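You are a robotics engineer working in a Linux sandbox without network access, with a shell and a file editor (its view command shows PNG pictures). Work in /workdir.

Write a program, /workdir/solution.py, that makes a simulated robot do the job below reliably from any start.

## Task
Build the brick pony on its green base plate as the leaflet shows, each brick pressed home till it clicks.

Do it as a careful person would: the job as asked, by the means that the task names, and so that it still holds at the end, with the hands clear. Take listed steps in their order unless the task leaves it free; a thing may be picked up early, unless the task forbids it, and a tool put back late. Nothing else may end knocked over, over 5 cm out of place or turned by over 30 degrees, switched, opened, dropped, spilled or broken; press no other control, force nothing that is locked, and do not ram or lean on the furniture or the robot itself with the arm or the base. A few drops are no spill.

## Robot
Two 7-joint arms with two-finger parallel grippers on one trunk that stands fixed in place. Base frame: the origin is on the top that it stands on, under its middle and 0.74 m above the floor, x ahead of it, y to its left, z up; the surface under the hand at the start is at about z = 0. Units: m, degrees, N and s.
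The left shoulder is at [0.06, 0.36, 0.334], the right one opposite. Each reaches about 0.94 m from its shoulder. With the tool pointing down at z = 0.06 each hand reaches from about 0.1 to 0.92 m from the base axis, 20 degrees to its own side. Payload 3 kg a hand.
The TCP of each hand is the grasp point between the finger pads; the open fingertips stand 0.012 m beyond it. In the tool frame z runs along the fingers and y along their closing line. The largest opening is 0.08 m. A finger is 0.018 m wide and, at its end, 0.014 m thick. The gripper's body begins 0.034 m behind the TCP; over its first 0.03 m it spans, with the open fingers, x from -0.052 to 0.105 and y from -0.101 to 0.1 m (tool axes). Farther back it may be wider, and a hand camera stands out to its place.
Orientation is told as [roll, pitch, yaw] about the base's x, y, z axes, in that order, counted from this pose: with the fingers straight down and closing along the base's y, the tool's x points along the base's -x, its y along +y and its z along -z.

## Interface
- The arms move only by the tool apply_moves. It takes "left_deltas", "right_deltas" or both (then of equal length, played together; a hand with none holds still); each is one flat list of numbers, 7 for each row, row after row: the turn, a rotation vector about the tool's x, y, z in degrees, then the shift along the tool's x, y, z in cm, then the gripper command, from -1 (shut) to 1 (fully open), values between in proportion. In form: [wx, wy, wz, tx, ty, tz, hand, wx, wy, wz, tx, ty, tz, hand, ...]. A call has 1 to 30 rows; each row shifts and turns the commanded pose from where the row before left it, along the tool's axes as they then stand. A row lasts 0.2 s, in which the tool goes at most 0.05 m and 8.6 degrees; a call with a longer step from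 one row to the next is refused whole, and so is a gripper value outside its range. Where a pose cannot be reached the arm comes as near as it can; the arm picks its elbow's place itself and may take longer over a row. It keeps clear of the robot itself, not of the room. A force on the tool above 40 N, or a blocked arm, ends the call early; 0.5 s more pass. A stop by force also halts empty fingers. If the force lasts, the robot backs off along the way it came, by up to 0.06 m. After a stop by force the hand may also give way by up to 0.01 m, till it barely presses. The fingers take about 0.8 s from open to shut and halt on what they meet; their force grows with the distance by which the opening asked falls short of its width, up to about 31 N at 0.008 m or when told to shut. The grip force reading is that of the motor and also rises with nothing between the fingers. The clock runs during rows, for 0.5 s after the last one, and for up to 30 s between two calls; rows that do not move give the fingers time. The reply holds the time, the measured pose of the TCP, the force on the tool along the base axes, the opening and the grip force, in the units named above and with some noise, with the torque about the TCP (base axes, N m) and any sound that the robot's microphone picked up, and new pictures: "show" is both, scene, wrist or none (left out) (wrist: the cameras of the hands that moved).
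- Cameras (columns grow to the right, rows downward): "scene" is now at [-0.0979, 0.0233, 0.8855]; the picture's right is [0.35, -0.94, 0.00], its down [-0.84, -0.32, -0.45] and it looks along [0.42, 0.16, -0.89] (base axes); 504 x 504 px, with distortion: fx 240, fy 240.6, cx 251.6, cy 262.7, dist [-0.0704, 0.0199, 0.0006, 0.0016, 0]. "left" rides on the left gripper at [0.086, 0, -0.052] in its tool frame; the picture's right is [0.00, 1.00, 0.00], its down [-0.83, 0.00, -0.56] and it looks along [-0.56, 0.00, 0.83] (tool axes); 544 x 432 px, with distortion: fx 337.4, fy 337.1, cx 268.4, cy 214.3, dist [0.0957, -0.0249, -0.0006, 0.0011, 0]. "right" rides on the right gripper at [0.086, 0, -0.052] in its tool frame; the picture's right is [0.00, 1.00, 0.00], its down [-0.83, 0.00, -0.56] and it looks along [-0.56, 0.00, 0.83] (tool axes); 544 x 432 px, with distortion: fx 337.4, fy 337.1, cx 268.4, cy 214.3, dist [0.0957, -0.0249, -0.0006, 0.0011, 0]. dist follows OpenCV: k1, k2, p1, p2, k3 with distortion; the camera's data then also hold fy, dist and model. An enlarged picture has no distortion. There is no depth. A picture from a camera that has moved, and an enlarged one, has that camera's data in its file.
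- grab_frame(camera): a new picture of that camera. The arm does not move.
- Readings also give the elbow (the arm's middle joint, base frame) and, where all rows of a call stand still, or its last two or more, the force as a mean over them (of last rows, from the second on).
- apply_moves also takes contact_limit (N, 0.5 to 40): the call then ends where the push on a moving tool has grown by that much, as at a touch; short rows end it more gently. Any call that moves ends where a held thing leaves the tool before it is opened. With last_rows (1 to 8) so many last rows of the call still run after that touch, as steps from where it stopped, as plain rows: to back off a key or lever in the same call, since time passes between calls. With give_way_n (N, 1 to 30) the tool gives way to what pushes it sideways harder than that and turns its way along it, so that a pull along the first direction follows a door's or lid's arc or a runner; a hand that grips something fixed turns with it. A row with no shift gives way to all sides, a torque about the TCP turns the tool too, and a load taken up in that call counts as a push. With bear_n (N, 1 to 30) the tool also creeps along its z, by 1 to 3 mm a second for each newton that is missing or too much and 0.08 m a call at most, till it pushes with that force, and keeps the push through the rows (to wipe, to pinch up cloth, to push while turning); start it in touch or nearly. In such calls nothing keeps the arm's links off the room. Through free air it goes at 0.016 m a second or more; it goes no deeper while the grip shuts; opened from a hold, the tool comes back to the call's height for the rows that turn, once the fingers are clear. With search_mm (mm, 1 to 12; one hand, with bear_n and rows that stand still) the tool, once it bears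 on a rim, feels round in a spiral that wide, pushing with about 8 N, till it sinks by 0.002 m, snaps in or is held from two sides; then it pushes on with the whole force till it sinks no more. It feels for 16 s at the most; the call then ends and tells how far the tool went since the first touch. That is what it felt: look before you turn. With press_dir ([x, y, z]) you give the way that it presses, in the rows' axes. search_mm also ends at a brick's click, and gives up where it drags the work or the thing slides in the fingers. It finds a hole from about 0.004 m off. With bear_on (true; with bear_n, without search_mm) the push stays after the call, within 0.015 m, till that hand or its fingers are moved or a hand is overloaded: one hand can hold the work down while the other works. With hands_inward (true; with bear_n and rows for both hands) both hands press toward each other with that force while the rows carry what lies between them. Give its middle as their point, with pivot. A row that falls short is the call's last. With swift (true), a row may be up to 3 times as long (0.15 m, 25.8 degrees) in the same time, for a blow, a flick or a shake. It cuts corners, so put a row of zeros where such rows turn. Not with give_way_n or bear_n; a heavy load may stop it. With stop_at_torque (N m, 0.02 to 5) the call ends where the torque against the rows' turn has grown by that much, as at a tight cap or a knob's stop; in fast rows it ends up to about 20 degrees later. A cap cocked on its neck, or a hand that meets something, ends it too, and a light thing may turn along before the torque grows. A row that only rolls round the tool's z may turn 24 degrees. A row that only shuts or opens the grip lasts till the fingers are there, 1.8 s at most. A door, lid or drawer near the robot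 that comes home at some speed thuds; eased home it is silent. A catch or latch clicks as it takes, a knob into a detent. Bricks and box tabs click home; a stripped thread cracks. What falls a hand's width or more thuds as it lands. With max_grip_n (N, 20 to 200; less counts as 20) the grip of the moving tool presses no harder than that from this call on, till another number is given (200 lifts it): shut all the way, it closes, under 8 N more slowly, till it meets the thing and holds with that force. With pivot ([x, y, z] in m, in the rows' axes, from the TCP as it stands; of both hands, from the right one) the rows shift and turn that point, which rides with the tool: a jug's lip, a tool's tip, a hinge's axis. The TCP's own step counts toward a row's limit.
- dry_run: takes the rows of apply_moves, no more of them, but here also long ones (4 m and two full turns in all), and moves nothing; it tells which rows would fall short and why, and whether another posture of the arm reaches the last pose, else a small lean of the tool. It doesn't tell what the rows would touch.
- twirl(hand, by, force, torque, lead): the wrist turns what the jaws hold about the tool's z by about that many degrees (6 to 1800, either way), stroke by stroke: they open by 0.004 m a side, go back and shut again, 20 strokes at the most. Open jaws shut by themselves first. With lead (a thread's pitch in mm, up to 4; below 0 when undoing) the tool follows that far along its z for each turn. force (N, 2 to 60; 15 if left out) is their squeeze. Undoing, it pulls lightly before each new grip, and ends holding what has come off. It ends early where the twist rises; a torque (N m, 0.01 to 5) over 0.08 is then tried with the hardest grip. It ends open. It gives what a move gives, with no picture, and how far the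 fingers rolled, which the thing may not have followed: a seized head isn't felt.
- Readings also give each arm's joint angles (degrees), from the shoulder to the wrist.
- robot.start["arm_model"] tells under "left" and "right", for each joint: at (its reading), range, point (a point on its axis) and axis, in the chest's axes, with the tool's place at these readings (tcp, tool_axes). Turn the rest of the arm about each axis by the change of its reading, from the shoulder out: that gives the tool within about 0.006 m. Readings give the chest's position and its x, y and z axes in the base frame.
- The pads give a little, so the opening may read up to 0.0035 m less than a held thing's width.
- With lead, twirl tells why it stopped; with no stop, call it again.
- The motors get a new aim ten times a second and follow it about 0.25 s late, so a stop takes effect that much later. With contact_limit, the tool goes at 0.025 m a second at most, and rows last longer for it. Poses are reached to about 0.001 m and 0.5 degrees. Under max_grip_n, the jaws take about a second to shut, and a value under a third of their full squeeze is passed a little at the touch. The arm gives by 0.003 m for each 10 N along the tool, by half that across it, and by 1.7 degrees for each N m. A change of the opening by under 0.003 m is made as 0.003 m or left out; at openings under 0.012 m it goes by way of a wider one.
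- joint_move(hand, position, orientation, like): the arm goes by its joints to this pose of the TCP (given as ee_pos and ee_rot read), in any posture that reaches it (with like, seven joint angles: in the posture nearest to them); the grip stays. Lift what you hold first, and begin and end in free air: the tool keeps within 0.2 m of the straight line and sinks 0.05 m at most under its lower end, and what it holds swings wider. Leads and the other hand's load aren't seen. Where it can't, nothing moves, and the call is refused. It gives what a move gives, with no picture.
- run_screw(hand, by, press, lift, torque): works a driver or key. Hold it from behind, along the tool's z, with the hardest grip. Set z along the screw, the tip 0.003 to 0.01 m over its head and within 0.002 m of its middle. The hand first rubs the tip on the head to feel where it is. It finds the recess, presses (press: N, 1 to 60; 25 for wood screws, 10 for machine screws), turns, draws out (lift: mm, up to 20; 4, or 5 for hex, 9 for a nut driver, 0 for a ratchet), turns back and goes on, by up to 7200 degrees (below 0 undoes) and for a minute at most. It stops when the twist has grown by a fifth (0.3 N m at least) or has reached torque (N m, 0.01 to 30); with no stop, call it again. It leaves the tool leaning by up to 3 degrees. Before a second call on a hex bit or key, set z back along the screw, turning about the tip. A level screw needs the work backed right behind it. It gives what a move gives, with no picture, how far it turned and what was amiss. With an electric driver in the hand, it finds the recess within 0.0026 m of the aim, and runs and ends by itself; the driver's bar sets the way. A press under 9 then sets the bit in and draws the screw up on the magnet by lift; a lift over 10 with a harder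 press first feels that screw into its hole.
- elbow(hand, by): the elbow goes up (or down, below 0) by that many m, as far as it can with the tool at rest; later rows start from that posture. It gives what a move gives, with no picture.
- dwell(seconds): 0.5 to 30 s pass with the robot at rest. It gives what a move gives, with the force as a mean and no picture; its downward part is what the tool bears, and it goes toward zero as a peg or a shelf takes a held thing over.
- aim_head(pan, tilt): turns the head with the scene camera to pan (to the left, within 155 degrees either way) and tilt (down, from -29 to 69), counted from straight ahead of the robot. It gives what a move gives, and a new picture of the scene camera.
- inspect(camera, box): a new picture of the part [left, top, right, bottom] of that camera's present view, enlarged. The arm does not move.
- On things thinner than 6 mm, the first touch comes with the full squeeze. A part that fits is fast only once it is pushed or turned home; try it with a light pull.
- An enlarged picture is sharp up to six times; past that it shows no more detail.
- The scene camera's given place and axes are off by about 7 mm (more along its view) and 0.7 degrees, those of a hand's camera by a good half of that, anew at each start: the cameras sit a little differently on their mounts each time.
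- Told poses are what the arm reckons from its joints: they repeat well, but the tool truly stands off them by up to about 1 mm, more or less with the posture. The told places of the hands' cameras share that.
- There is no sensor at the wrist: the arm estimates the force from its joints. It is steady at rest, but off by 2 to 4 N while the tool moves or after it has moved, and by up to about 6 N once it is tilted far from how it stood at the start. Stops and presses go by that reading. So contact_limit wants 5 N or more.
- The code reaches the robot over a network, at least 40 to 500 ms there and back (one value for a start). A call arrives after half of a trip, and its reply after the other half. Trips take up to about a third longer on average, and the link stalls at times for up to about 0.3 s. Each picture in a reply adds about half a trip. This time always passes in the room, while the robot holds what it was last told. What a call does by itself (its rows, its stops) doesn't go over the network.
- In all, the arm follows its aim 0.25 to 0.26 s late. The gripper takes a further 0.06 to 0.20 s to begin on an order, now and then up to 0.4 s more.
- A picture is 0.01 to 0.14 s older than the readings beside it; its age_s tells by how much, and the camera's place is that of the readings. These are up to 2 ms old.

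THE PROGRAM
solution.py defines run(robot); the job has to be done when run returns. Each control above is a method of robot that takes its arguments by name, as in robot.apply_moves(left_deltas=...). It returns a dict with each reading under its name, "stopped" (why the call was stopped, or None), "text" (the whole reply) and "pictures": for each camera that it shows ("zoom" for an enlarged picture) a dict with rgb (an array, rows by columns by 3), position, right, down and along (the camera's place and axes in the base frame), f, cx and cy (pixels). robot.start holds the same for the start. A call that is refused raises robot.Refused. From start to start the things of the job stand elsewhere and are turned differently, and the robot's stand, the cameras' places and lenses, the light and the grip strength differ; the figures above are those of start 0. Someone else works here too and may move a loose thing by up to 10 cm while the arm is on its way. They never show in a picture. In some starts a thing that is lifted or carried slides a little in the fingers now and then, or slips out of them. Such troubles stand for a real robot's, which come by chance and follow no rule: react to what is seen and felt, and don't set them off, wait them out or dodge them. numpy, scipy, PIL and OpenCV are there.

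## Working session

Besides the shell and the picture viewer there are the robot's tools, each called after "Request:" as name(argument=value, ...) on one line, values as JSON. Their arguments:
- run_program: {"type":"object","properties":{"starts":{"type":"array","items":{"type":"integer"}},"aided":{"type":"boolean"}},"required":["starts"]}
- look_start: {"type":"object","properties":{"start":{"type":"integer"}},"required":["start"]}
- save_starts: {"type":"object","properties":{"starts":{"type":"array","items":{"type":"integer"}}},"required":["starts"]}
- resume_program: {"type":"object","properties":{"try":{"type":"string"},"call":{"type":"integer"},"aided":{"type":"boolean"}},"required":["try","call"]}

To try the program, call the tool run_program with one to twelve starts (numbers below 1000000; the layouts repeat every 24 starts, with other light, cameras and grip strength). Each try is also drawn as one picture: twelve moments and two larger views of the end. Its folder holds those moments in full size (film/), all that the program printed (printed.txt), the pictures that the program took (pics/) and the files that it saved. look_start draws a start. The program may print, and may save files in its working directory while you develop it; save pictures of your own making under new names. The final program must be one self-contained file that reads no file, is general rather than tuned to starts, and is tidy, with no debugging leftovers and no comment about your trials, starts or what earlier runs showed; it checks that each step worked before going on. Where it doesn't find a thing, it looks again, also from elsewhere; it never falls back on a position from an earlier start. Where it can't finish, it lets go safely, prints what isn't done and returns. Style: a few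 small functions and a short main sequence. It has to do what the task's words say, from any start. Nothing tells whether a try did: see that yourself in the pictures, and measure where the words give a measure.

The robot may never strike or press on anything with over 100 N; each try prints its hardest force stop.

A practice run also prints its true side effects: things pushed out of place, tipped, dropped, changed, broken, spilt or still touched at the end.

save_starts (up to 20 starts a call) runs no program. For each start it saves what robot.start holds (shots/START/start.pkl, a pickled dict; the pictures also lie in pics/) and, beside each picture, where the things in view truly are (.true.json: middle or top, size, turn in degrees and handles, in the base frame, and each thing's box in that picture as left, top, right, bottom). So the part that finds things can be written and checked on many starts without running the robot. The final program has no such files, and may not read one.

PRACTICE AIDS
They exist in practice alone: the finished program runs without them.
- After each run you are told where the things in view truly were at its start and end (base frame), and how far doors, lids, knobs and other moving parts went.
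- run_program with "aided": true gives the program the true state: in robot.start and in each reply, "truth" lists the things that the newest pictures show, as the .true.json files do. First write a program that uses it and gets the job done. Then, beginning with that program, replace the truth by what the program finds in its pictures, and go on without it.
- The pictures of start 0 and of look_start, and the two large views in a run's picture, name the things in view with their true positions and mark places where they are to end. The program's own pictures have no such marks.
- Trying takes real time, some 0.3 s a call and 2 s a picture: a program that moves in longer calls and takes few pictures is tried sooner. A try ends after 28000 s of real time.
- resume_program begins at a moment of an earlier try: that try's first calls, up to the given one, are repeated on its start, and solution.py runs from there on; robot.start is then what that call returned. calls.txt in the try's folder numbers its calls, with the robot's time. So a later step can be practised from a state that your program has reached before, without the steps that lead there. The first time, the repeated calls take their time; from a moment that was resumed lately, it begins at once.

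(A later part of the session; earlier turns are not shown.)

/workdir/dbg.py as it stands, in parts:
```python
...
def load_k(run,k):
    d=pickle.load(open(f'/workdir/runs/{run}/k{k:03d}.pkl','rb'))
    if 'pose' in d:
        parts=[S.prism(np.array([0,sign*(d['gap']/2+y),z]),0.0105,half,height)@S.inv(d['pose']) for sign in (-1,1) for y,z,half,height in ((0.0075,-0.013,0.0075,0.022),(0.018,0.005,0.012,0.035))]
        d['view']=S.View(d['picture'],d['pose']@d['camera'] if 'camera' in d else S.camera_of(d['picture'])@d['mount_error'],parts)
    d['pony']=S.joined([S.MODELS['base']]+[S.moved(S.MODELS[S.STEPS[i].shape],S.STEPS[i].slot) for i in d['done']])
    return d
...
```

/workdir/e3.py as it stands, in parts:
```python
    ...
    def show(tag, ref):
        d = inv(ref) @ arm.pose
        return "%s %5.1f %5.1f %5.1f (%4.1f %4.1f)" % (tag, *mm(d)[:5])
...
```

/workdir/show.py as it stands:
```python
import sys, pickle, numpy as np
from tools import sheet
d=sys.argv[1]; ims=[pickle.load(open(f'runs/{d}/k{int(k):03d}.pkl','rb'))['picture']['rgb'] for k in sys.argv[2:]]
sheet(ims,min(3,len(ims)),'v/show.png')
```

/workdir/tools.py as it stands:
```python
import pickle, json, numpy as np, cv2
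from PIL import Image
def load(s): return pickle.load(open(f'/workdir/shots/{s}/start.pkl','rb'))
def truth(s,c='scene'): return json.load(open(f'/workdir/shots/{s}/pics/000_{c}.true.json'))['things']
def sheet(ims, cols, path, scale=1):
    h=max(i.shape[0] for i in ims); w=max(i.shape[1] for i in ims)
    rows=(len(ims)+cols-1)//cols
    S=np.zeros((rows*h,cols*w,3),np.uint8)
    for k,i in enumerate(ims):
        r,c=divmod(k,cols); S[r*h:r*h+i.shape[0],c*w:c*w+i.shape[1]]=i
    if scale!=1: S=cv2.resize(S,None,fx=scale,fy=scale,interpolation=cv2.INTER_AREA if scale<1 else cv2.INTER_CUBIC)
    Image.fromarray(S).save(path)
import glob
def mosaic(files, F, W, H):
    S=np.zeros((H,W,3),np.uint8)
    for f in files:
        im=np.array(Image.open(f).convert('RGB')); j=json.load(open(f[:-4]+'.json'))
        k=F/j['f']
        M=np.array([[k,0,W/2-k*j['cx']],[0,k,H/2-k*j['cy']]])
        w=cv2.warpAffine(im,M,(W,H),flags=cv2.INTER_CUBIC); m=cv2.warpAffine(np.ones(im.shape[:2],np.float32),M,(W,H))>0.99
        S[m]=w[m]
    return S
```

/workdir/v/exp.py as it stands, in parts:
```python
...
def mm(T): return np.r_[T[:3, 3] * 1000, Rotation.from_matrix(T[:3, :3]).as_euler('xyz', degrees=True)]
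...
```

```bash
cd /workdir && cat runs/*/printed.txt | grep -o "heard: [^']*" | sort | uniq -c | sort -rn | head -20; for d in 033_start40 033_start46 033_start57 034_start47 033_start61 033_start62; do echo == $d; grep -B9 -A14 "pop" runs/$d/printed.txt | grep "push\|told\|miss\|again\|borne\|seen\|step\|short" | cut -c1-120; done
```

```text
    805 heard: click
     27 heard: pop
     21 heard: thud
      2 heard: click, click
      1 heard: pop, pop, pop, thud, thud
      1 heard: pop, pop, pop
      1 heard: pop, click, pop, pop, pop, pop, click, click
      1 heard: pop, click
      1 heard: click, pop, pop
      1 heard: click, pop
== 033_start40
[80 926] === step 10 pink slope
[84 951]   miss 0 [-0.2  -0.6  -0.55] 0.11 [0.08 0.17] [-0.9  1.7  3.1]
[84 953] told ['heard: pop']
[84 953]   push [ 0.51  0.14  3.05  0.08  0.17 -0.11] [-0.6 -0.6  1.1]
[84 955]   push [ 0.6   0.02  2.25  0.08  0.17 -0.11] [-0.5  0.1  3.9]
[84 956]   push [ 0.6   0.02  2.25  0.08  0.17 -0.11] [-1.   1.1  5.7]
[84 957]   push [ 0.33  0.17  0.85  0.08  0.17 -0.01] [-0.3  0.6  5.1]
[84 959] told ['heard: click']
[84 959]   push [ 0.63  0.08 -0.25 -0.02  0.17 -0.01] [-0.6  1.2  6.6]
[84 960]   push [ 1.07  0.32 -0.25 -0.02  0.17 -0.01] [-0.9  2.  10.6]
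[84 961]   push [ 1.17  0.3  -0.25 -0.02  0.17 -0.01] [-1.4  1.3 12.3]
[84 962]   push [ 1.16  0.4  -0.26 -0.02  0.27 -0.01] [-2.1  2.1 15. ]
[84 964] seen 1 [-1.5  0.6  9.1]
[84 967] again brown 2x2 [-32.    0.    6.4] 11 1
[84 993] told ['heard: click']
[84 993] borne [ 0.31 -0.05 -4.4  -0.2   0.1  -0.08] [-1.18  0.05 11.83] 0
== 033_start46
[58 550]   push [-0.94  0.1   0.21  0.14  0.19 -0.31] [-0.4 -1.4 13.2]
[58 552]   push [-0.98  0.14  0.22  0.04  0.09 -0.21] [-3.1 -1.9 16.4]
[59 556]   miss 1 [ 0.31 -0.33  0.5 ] -0.09 [ 0.14 -0.61] [ 0.4  0.1 -1. ]
[59 556]   push [-0.22 -0.53  1.69  0.14 -0.51  0.09] [0.7 0.3 1.8]
[59 558]   push [-0.23 -0.53  0.29  0.14 -0.51  0.09] [0.5 1.1 3.7]
[59 558]   push [-0.23 -0.53  0.09  0.14 -0.51  0.09] [-0.5  0.1  7.8]
[59 559]   push [-0.51 -0.57  0.09  0.04 -0.51  0.19] [-1.3 -1.3 13.4]
[59 560]   push [-1.   -0.71  0.09 -0.06 -0.51  0.19] [-1.6 -3.  18.4]
[59 561] told ['heard: click, pop']
[59 561]   push [-0.45 -0.46 -0.54 -0.06 -0.31  0.19] [-1.5 -0.1 18.6]
[59 562]   push [-0.63 -0.47 -0.65 -0.06 -0.21  0.19] [-3.4 -1.1 20.2]
[59 563]   push [-0.63 -0.44 -0.65  0.04 -0.21  0.19] [-1.9 -2.2 22.8]
[59 564]   push [-0.6  -0.44 -0.78  0.04  0.09  0.09] [-0.7 -0.9 23.9]
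[59 565] seen 1 [2.5 2.5 8.3]
[59 568] short [ 1.52 -0.08  3.72 -0.    0.    0.  ] [ 0.7  1.  -0.5] [ 40.   3.   7. 148.  -1.  29.   6.]
[59 569] again brown 2x2 [-32.    0.    6.4] 12 1
[59 582] told ['heard: click']
[59 582] borne [ 0.57  0.06 -4.5   0.7  -0.8  -0.15] [ 0.07  0.23 11.05] 0
[59 583] === step 11 yellow tile
== 033_start57
[63 615] short [-2.08  0.4  -2.9  -0.3   0.    0.22] [0.6 0.2 0.9] [ 23.  16.  23. 148. -20.  18. -61.]
[66 631]   miss 1 [ 0.58 -0.3   0.32] 0.02 [-0.06 -0.  ] [1.2 1.5 1.1]
[66 632] told ['heard: pop']
[66 632]   push [-0.43 -0.3   3.38 -0.06 -0.   -0.02] [-1.  -1.1  3. ]
[66 633]   push [-0.53 -0.19  3.28 -0.06 -0.   -0.02] [-1.   0.4  6.1]
[66 634]   push [-0.53 -0.09  3.28 -0.06 -0.   -0.02] [-1.2  1.1  8.7]
[66 635]   push [-0.63  0.07  3.28 -0.16 -0.01 -0.02] [-1.6  1.9 11.5]
[67 638]   miss 1 [ 0.19  0.41 -0.  ] -0.14 [-0.05 -0.01] [ 0.2 -0.1  1.3]
[67 639]   push [-0.33 -0.39  4.4  -0.05 -0.01  0.14] [ 0.9 -1.6  2.3]
[67 640]   push [ 0.38 -0.4   3.   -0.05 -0.01  0.14] [ 0.6 -0.7  2.9]
[67 641]   push [ 0.38 -0.5   1.2  -0.05 -0.01  0.14] [0.3 0.1 3.8]
[67 642] told ['heard: click']
[67 642]   push [ 0.79 -0.52  0.21 -0.15 -0.01  0.24] [0.7 0.3 5.6]
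[67 643]   push [ 0.83 -0.42  0.19 -0.15  0.19  0.24] [ 0.3  2.5 11.3]
[67 644]   push [ 0.93 -0.22  0.09 -0.15  0.19  0.24] [-0.2  3.1 13.7]
[67 645]   push [ 0.9  -0.22  0.08 -0.15  0.29  0.24] [ 0.   1.1 15.4]
== 034_start47
[80 819]   miss 1 [ 0.12 -0.56 -0.45] -0.19 [-0.13  0.15] [-0.6 -0.4  0.7]
[80 820]   push [-0.37 -0.34  3.15 -0.13  0.15  0.19] [-0.2  0.2  2.2]
[80 822] told ['heard: pop']
[80 822]   push [-0.31 -0.54  2.35 -0.13  0.15  0.19] [-1.1  1.1  4.4]
[80 823]   push [-0.28 -0.32  0.95 -0.13  0.15  0.19] [-0.9  1.5  4. ]
[80 824] told ['heard: click']
[80 824]   push [-0.4  -0.26 -0.45 -0.13  0.15  0.19] [-1.5  1.5  5.5]
[80 825]   push [-0.4  -0.26 -0.45 -0.13  0.15  0.19] [-1.6 -0.2  8.1]
[80 826]   push [-0.4  -0.26 -0.45 -0.13  0.15  0.19] [-2.2  0.9 10.5]
[80 827]   push [-0.4  -0.26 -0.45 -0.13  0.15  0.19] [-2.8  1.4 12.5]
[80 828]   push [-0.34 -0.23 -0.46 -0.14  0.25  0.19] [-0.7  1.5 14. ]
[80 829]   push [-0.34 -0.23 -0.56 -0.14  0.25  0.19] [-1.4  2.8 16.8]
[80 830] seen 1 [-0.4 -0.8  8.7]
[80 833] short [-0.09  0.61  4.2   0.    0.   -0.  ] [-0.9 -0.7 -0.2] [ 68.  19.  -7. 125.   4.  36. -49.]
[80 834] again brown 2x2 [-32.    0.    6.4] 8 1
[80 849] told ['heard: click']
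[80 849] borne [ 0.55  0.68 -4.3   0.1   0.    0.06] [ 0.13  0.63 11.72] 0
== 033_start61
[73 851] === step 11 yellow tile
[77 884]   miss 1 [-0.35  0.37 -0.44] -0.08 [0.03 0.06] [-1.5  0.4  0.2]
[77 885] told ['heard: pop']
[77 885]   push [ 0.09 -0.53  3.94  0.03  0.16  0.08] [ 0.7 -0.9  1.9]
[77 887]   push [ 0.11 -0.53  3.84  0.03  0.06  0.08] [-0.6  0.6  4.4]
[77 888]   push [-0.17 -0.52  3.84  0.13  0.06  0.08] [-0.9  1.1  6.2]
[77 889]   push [-0.27 -0.45  3.75  0.13  0.16 -0.03] [-1.4 -0.2  8.3]
[78 895]   miss 1 [-0.32 -0.04  0.21] -0.08 [0.03 0.07] [-0.3 -0.4 -0.8]
[78 896] told ['heard: click']
[78 896]   push [-0.18  0.03  3.3   0.03  0.07  0.18] [-1.   0.5  3.3]
[78 898]   push [-0.2   0.03  3.    0.03  0.17  0.18] [0.  1.7 7.1]
[78 899]   push [-0.27 -0.04  2.4   0.03  0.17  0.18] [-1.3  3.1 11.8]
[78 900]   push [-0.15 -0.16  2.1   0.13  0.26  0.08] [-3.7  0.9 12.2]
[78 901]   push [-0.09 -0.09  0.8   0.13  0.27  0.18] [-1.1  0.3 10.5]
[78 903] told ['heard: click']
[78 903]   push [-0.03 -0.04 -0.2   0.03  0.27  0.18] [-2.2  1.4 14.3]
== 033_start62
[129 1323]   push [-0.05  0.57  4.22  0.11  0.16  0.29] [-2.1  0.8 12.5]
[129 1324]   push [-0.07  0.68  4.21  0.11  0.26  0.39] [-3.   0.1 15.2]
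[129 1326] short [ 0.82 -1.66  2.88  0.11 -0.04 -0.29] [ 1.  -0.7  0.8] [ 16.  -7.   9. 161.   1.  26. -74.]
[130 1333]   miss 2 [-0.33 -0.02  0.27] 0.18 [ 0.11 -0.05] [ 0.5  0.7 -0.2]
[130 1334]   push [-0.11  0.56  3.83  0.11 -0.05 -0.18] [-1.1 -0.8  3.7]
[130 1335]   push [ 0.08  0.94  3.81  0.11  0.15 -0.08] [-3.3  0.6 10.8]
[130 1336]   push [ 0.11  0.94  3.81  0.11  0.05 -0.08] [-2.  -2.7 13.2]
[130 1337]   push [ 0.04  0.68  3.81  0.21  0.15 -0.08] [-0.6 -0.4 14.9]
[130 1338] told ['heard: pop']
[134 1368] plate seen [ 406.35 -225.17    1.37   -0.06    0.52   97.62] 0.7226946690709454 0.47873321850928047
[134 1368] === step 15 pink slope
```

```bash
cd /workdir && sed -n 286,300p runs/034_start51/printed.txt | cut -c1-170; echo ...; sed -n 330,362p runs/034_start51/printed.txt | cut -c1-170; python show.py 034_start51 109 110 111 112 113 114
```

```text
[85 1043] seen 0 [ 1.1 -1.5  6.5]
[85 1046] === step 12 white 2x2
[86 1046] pick white 2x2 0 left [  13.35 -151.72   18.     -0.     28.     -3.35] hold [ 0.  0. 18.  0. 28.  0.]
[86 1046] fly left [  36.78 -153.09   62.15   -0.     28.     -3.35] trials 19 lack 0.0091 True h 0.07 [-0.  0.  0. -0. -0. -0.  0. -0. -0.]
[86 1046] dry left hand would fall short: row 9, 10, 11, 12, 13 (row 9: the arm would meet the robot's body; short by 0.065 m and 5.0 degrees; no clear posture reaches th
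[86 1046] fly back
[86 1052] dry left hand would fall short: row 11, 12, 13 (row 11: the arm would meet the robot's body; short by 0.004 m and 0.0 degrees; no clear posture reaches the last
[86 1052] dry left hand would fall short: row 11, 12, 13 (row 11: the arm would meet the robot's body; short by 0.004 m and 0.0 degrees; no clear posture reaches the last
[86 1052] TROUBLE the left arm finds no clear way
[88 1062] plate seen [ 406.51 -106.9     0.38   -0.03   -0.56  175.03] 0.7269302237558357 0.6603868837141353
[88 1062] === step 12 white 2x2
[89 1062] pick white 2x2 0 left [  13.35 -151.72   18.      0.    -28.    176.65] hold [  0.   0.  18.   0. -28. 180.]
[89 1062] fly left [  36.78 -153.09   62.15    0.    -28.    176.65] trials 6 lack 0.0099 True h 0.07 [-0.03  0.   -0.02  0.01  0.01 -0.01  0.01  0.02  0.01]
[89 1080] elbow 0.067 [25.3 47.8 55.9] [56.7 29.2 29.7] [63.94 27.57 22.94] [-0.14  0.09  0.18] 2.0
[90 1080] piece [ 0.73  0.9  -0.   -0.    0.   -0.26] 0.72
...
[96 1185] grip 0.0472 [ 0.04 -0.45 -0.6  -0.   -0.1   0.24] [-0.46 -0.64  0.35]
[96 1186] set down [320.02  40.03  17.4    0.     0.    56.98] piece [320.    40.     0.     0.     0.   146.98]
[96 1199] === step 13 white 2x3
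[97 1199] pick white 2x3 0 right [325.87  36.19  18.     0.     0.   -33.02] hold [ -7.   0.  18.   0.   0. 180.]
[98 1207] piece [ 0.55 -1.37  0.    0.    0.   -0.28] 0.90
[98 1207] colours {'white': 0.25}
[98 1212] grip 0.031 [-0.28 -0.19  0.8  -0.1  -0.2  -0.1 ] [ 0.18 -1.81 -0.28]
[98 1217] told ['heard: thud', 'stopped in row 6 (right hand): the held thing left the tool; the commanded pose is now the measured one']
[98 1217] TROUBLE the piece has slipped out of the fingers
[100 1228] missing {('white', '2x3'): 1}
[100 1228]   found white 2x3 3 [ 363.64   36.4    15.8    90.      0.   -134.86] 12
[101 1236]   confirmed [('white', '2x3', 3, 45)]
[102 1242] plate seen [ 407.57 -109.86    1.29    0.67   -0.1   175.11] 0.7477048331804289 0.5461387638993439
[102 1242] === step 13 white 2x3
[103 1242] pick white 2x3 3 right [355.08  45.8   19.6   -0.    46.   135.  ] hold [  0.     3.8   11.65   0.   -44.   -90.  ]
[104 1255] piece [-0.56  0.24  0.   -0.   -0.   -0.26] 0.67
[104 1255] colours {'white': 0.24}
[104 1261] grip 0.0475 [ 0.45  0.12 -0.11 -0.21 -0.2   0.11] [-0.54 -0.48  0.28]
[104 1263] set down [436.25  41.63  15.61  -0.   -32.   -23.53] piece [437.04  41.29   3.29  12.     0.    66.47]
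[104 1271] told ['stopped in row 30 (right hand): the held thing left the tool; the commanded pose is now the measured one']
[104 1271] TROUBLE the piece has slipped out of the fingers
[106 1280] missing {('white', '2x3'): 1}
[107 1287] missing {('white', '2x3'): 1}
[108 1293] plate seen [ 407.75 -109.9     1.27    0.67   -0.1   175.1 ] 0.6975505368466388 0.47493711164735913
[109 1310] elbow 0.008 [ 58.7 -27.7 -28.9] [ 54.6 -26.8 -24.5] [ 29.77 -24.77   2.17] [-0.01  0.   -0.1 ] 1.2
[110 1317] elbow 0.011 [ 74.1 -17.7 -57.7] [ 66.2 -14.7 -49.7] [ 5.1  -9.37 11.47] [-0.31  0.15 -0.11] 1.3
[114 1340] fish white 2x3 6 1914 [390.75 -90.9   11.   447.75 -63.9   56.  ] 0
[115 1360] missing {('white', '2x3'): 1}
[116 1367] missing {('white', '2x3'): 1}
[117 1375] missing {('white', '2x3'): 1}
[117 1383] posture right [ 40.7  -6.2 -71.8 128.7  -3.8  89.1   4.3] [-32.    -1.69   0.   128.35   0.01  89.34   0.  ]
[118 1383] missing {('white', '2x3'): 1}
[118 1392] elbow 0.047 [ -6.9 -34.  -68.3] [-36.2 -16.  -42.1] [-80.   -11.92   0.  ] [0.12 0.04 0.35] 1.8
```

View /workdir/v/show.png

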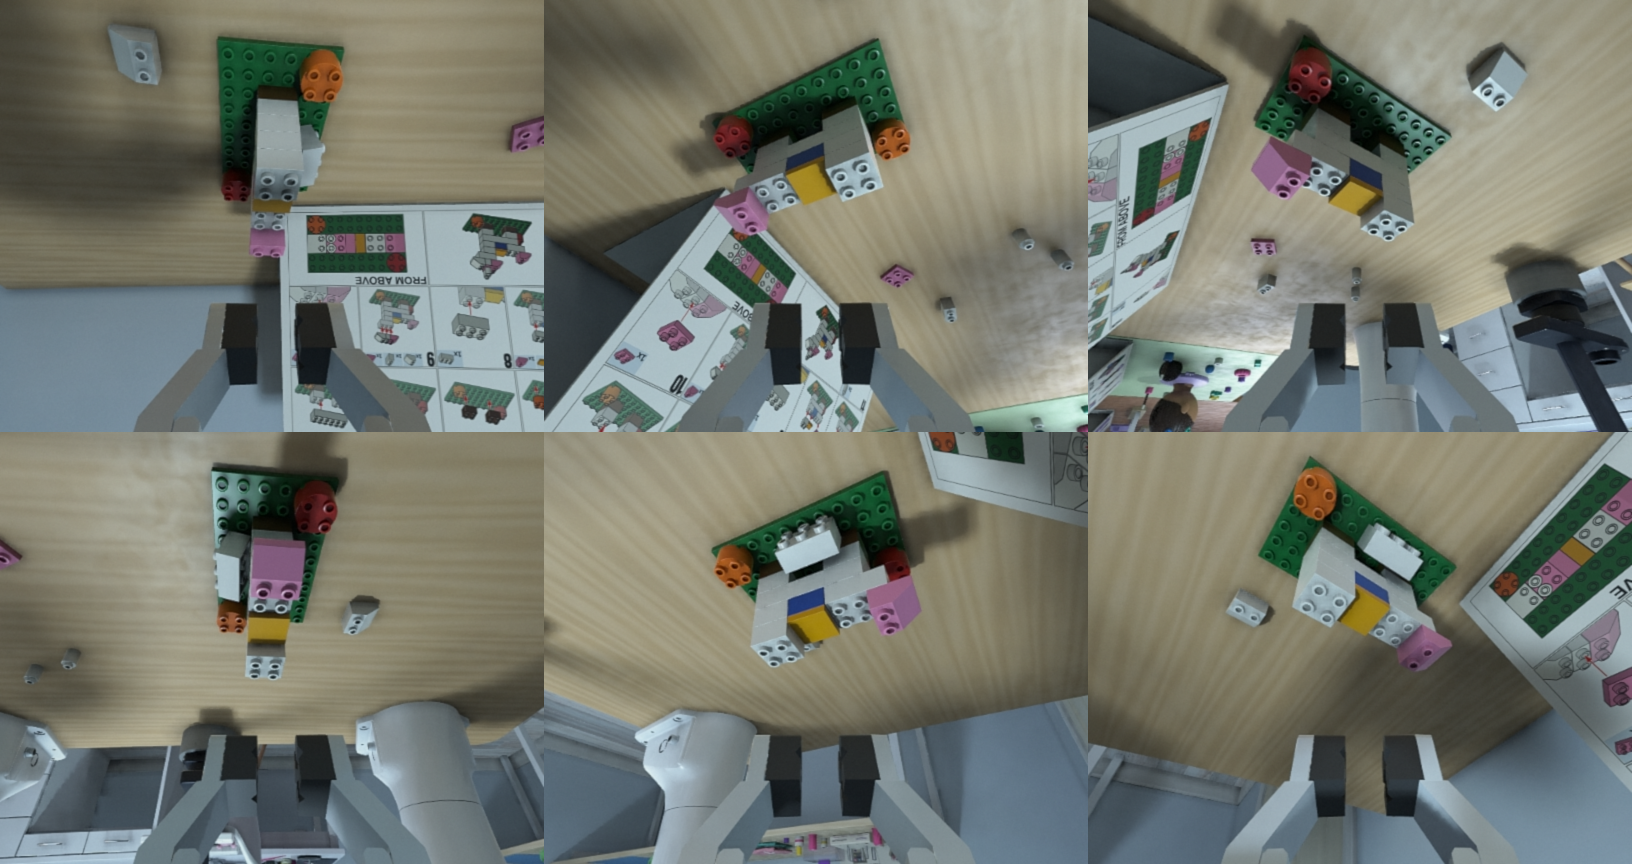

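```bash
cd /workdir && sed -n 505,532p runs/034_start54/printed.txt | cut -c1-170; cat > t60.py <<'E'
from dbg import *
np.set_printoptions(precision=1,suppress=True)
for run,ks in (('034_start51',(104,105,114)),('034_start54',(135,137,139))):
    for k in ks:
        d=load_k(run,k); print(run,k,d['side'],S.mm(d['pose']),'leaf',S.mm(d['leaflet']),'plate',S.mm(d['plate']))
E
python t60.py; cat p_leaf.py; cat t55.py fake.py; python - <<'E'
import pickle
from tools import sheet
ims=[pickle.load(open(f'runs/{d}/k{k:03d}.pkl','rb'))['picture']['rgb'] for d,k in (('034_start51',105),('034_start54',136),('034_start54',137))]
sheet(ims,3,'v/show.png')
E
```

```text
[132 1717]   push [-0.34 -0.54  0.74  0.1  -0.26  0.03] [-0.8  0.   3.4]
[132 1718] told ['heard: click']
[132 1718]   push [-0.75 -0.6   0.45  0.   -0.26  0.03] [-0.7 -0.1  5. ]
[132 1719] seen 0 [ 1.  -0.8  4.4]
[132 1721] === step 19 white peg
[133 1721] pick white peg 0 left [377.64 538.57  18.     0.     0.    -0.73] hold [ 0.  0. 18.  0.  0.  0.]
[134 1732] piece [ 3.43  1.85  0.    0.   -0.   -0.68] 0.80
[134 1732] colours {'white': 0.25}
[134 1737] grip 0.015 [ 0.11  0.23 -0.4   0.2   0.1   0.2 ] [ 1.47 -0.01  1.25]
[134 1739] set down [320.1  -20.04  17.6    0.     0.   -20.64] piece [320.   -20.     0.     0.     0.   -20.64]
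[134 1744] told ['heard: thud', 'stopped in row 17 (left hand): the held thing left the tool; the commanded pose is now the measured one']
[134 1744] TROUBLE the piece has slipped out of the fingers
[136 1752] missing {('white', 'peg'): 1}
[136 1752]   found white peg 2 [451.23 211.45   7.49 -71.6  -90.     0.  ] 19
[137 1758]   confirmed [('white', 'peg', 2, 21)]
[138 1764] plate seen [309.4  147.58   0.6    0.33  -0.84  86.96] 0.794757057988493 0.41819797716108187
[138 1764] === step 19 white peg
[139 1764] TROUBLE the white piece is out of reach
[141 1783] plate seen [309.41 147.5    0.53   0.36  -0.83  86.99] 0.7842683430371551 0.3629982479200848
[141 1783] === step 19 white peg
[142 1783] TROUBLE the white piece is out of reach
[144 1802] plate seen [309.4  147.49   0.49   0.37  -0.84  86.99] 0.7837251101594728 0.40321719842385206
[144 1802] === step 19 white peg
[145 1802] TROUBLE the white piece is out of reach
[147 1820] plate seen [309.47 147.62   0.45   0.34  -0.87  86.99] 0.7910546422337112 0.361680479233618
[147 1820] === step 19 white peg
[148 1820] TROUBLE the white piece is out of reach
Not done: the last 1 pieces, because the white piece is out of reach
034_start51 104 right [329.7  71.1  54.7   0.3  46.1 135.2] leaf [520.  113.    0.    0.    0.    0.8] plate [ 407.6 -109.9    0.     0.     0.   175.1]
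034_start51 105 right [359.4  58.3 144.  -27.4 -17.8  20.1] leaf [520.  113.    0.    0.    0.    0.8] plate [ 407.6 -109.9    0.     0.     0.   175.1]
034_start51 114 right [381.7 -66.1 248.9   0.2  -5.7 -60. ] leaf [520.  113.    0.    0.    0.    0.8] plate [ 407.7 -109.9    0.     0.     0.   175.1]
034_start54 135 left [435.6 149.3 191.3   0.3   0.1 -14.9] leaf [494.  59.   0.   0.   0.   0.] plate [307.5 145.6  -0.    0.    0.   87.3]
034_start54 137 left [452.8 210.4 110.7  -0.2  14.8 -20.9] leaf [494.  59.   0.   0.   0.   0.] plate [307.5 145.6  -0.    0.    0.   87.3]


def leaflet_model():
    """The folded card: its foot lies along y, and its page leans back towards x."""
    half, back, high, deep = 0.2125, 0.157, 0.26, 0.195
    corners = [(0, -half, 0), (0, half, 0), (back, half, high), (back, -half, high)]
    solid = prism(np.array([deep / 2, 0, 0]), deep / 2, half, high)
    solid[8] = np.array([-high, 0, back, 0]) / np.hypot(high, back)
    return model_of(polygon(corners, 0.008), [solid])


def pads_model(gap):
    """The edges of the finger pads that the hand's camera sees."""
    tip, top, near, far = -0.00934, 0.0059, -0.009, 0.0085
    lines = np.array([((near, 0.001, tip), (near, 0.0142, tip)), ((near, 0.0093, tip), (near, 0.0093, top)),
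                      ((near, 0.0142, tip), (near, 0.0142, top)), ((near, 0, top), (near, 0.0081, top)),
                      ((near, 0.0081, top), (far, 0.0081, top)), ((far, 0.0081, top), (far, 0, top))]) + [0, gap / 2, 0]
    return model_of([segment(a, b, 0.001) for a, b in (*lines, *lines * [1, -1, 1])])


LEAFLET = leaflet_model()


def find_leaflet(view, known=None):
    """The leaflet's pose: the known one, unless it shows plainly somewhere else."""
    def shown(T):
        return support(view, visible(view, LEAFLET, T), T).sum() / len(LEAFLET.points)

    if known is not None and shown(known) > 0.5:
        return known
    seeds = [pose((x, y, 0)) for x in (0.39, 0.47, 0.55, 0.63) for y in np.arange(-0.48, 0.5, 0.08)]
    rough = [search(view, LEAFLET, T, 0.058, range(-24, 25, 3), step=0.007) for T in seeds]
    T = max((search(view, LEAFLET, T, 0.008, (-1.5, -0.75, 0, 0.75, 1.5), step=0.002) for T in rough), key=shown)
    return T if known is None or shown(T) > 0.62 else known
from dbg import *
from fake import Fake
from solution import *
b=Bench(Fake(S,45%24)); BENCH.append(b)
b.plate=pose((0.258,-0.027,0),12.7); b.plate_known=True; b.done=STEPS[:]; b.leaflet=load_k('026_start45',133)['leaflet']
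for step in LEGS+STEPS[-2:]:
    spots = step.slot @ holds(step)
    points = apply(inv(spots[0]), b.pony().points)
    top = points[(abs(points[:, :2]) < (0.009, 0.014)).all(1), 2].max() + 0.005
    hands = np.array([b.plate @ spot @ pose((0, 0, top + lowest(lean)), 0, lean) for lean in (0, -12, 12) for spot in spots])
    for arm in b.arms: print(arm.side, b.reach(arm,hands,b.things(),0,(0.03,0))[0]*1000)
    print('body',room(placed(hands,HAND),b.things())*1000)
"""A kinematic stand-in for the robot, for checking the planner offline."""
import numpy as np
from tools import load
class Fake:
    class Refused(Exception): pass
    def __init__(s,S,n):
        s.S=S; s.start=load(n); s.state=dict(s.start); s.ch={k:S.Chain(s.start,k) for k in ('left','right')}
    def set(s,k,H,q):
        S=s.S; q=q*[1,1,0.85,1,1,1,1]; q,m=s.ch[k].solve(H[None],q[None]); H=s.ch[k].forward(q)[0][0]
        s.state[k+'_ee_pos']=H[:3,3]; s.state[k+'_ee_rot']=S.Rotation.from_matrix(H[:3,:3]).as_euler('xyz',degrees=True); s.state[k+'_joint angles']=np.degrees(q[0])
    def apply_moves(s,**kw):
        S=s.S; k='left' if 'left_deltas' in kw else 'right'; H=S.pose(s.state[k+'_ee_pos'],*s.state[k+'_ee_rot'][::-1])
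        for r in np.reshape(kw[k+'_deltas'],(-1,7)):
            assert np.linalg.norm(r[:3])<8.6 and np.linalg.norm(r[3:6])<5,r
            H=H@S.nudge(np.r_[r[3:6]/100*S.TO_TOOL,np.radians(r[:3])*S.TO_TOOL]); s.set(k,H,np.radians(s.state[k+'_joint angles'])); s.state['t']+=0.2
        s.state[k+'_finger_gap']=(r[6]+1)*0.04; s.state['t']+=0.5
        return dict(s.state)
    def dry_run(s,**kw):
        assert len(list(kw.values())[0])<=210; return {'text':'ok'}
    def elbow(s,hand,by):
        H=s.S.pose(s.state[hand+'_ee_pos'],*s.state[hand+'_ee_rot'][::-1])
        for _ in range(8): s.set(hand,H,np.radians(s.state[hand+'_joint angles']))
        return dict(s.state)Traceback (most recent call last):
  File "/workdir/t60.py", line 5, in <module>
    d=load_k(run,k); print(run,k,d['side'],S.mm(d['pose']),'leaf',S.mm(d['leaflet']),'plate',S.mm(d['plate']))
                                 ~^^^^^^^^
KeyError: 'side'
```

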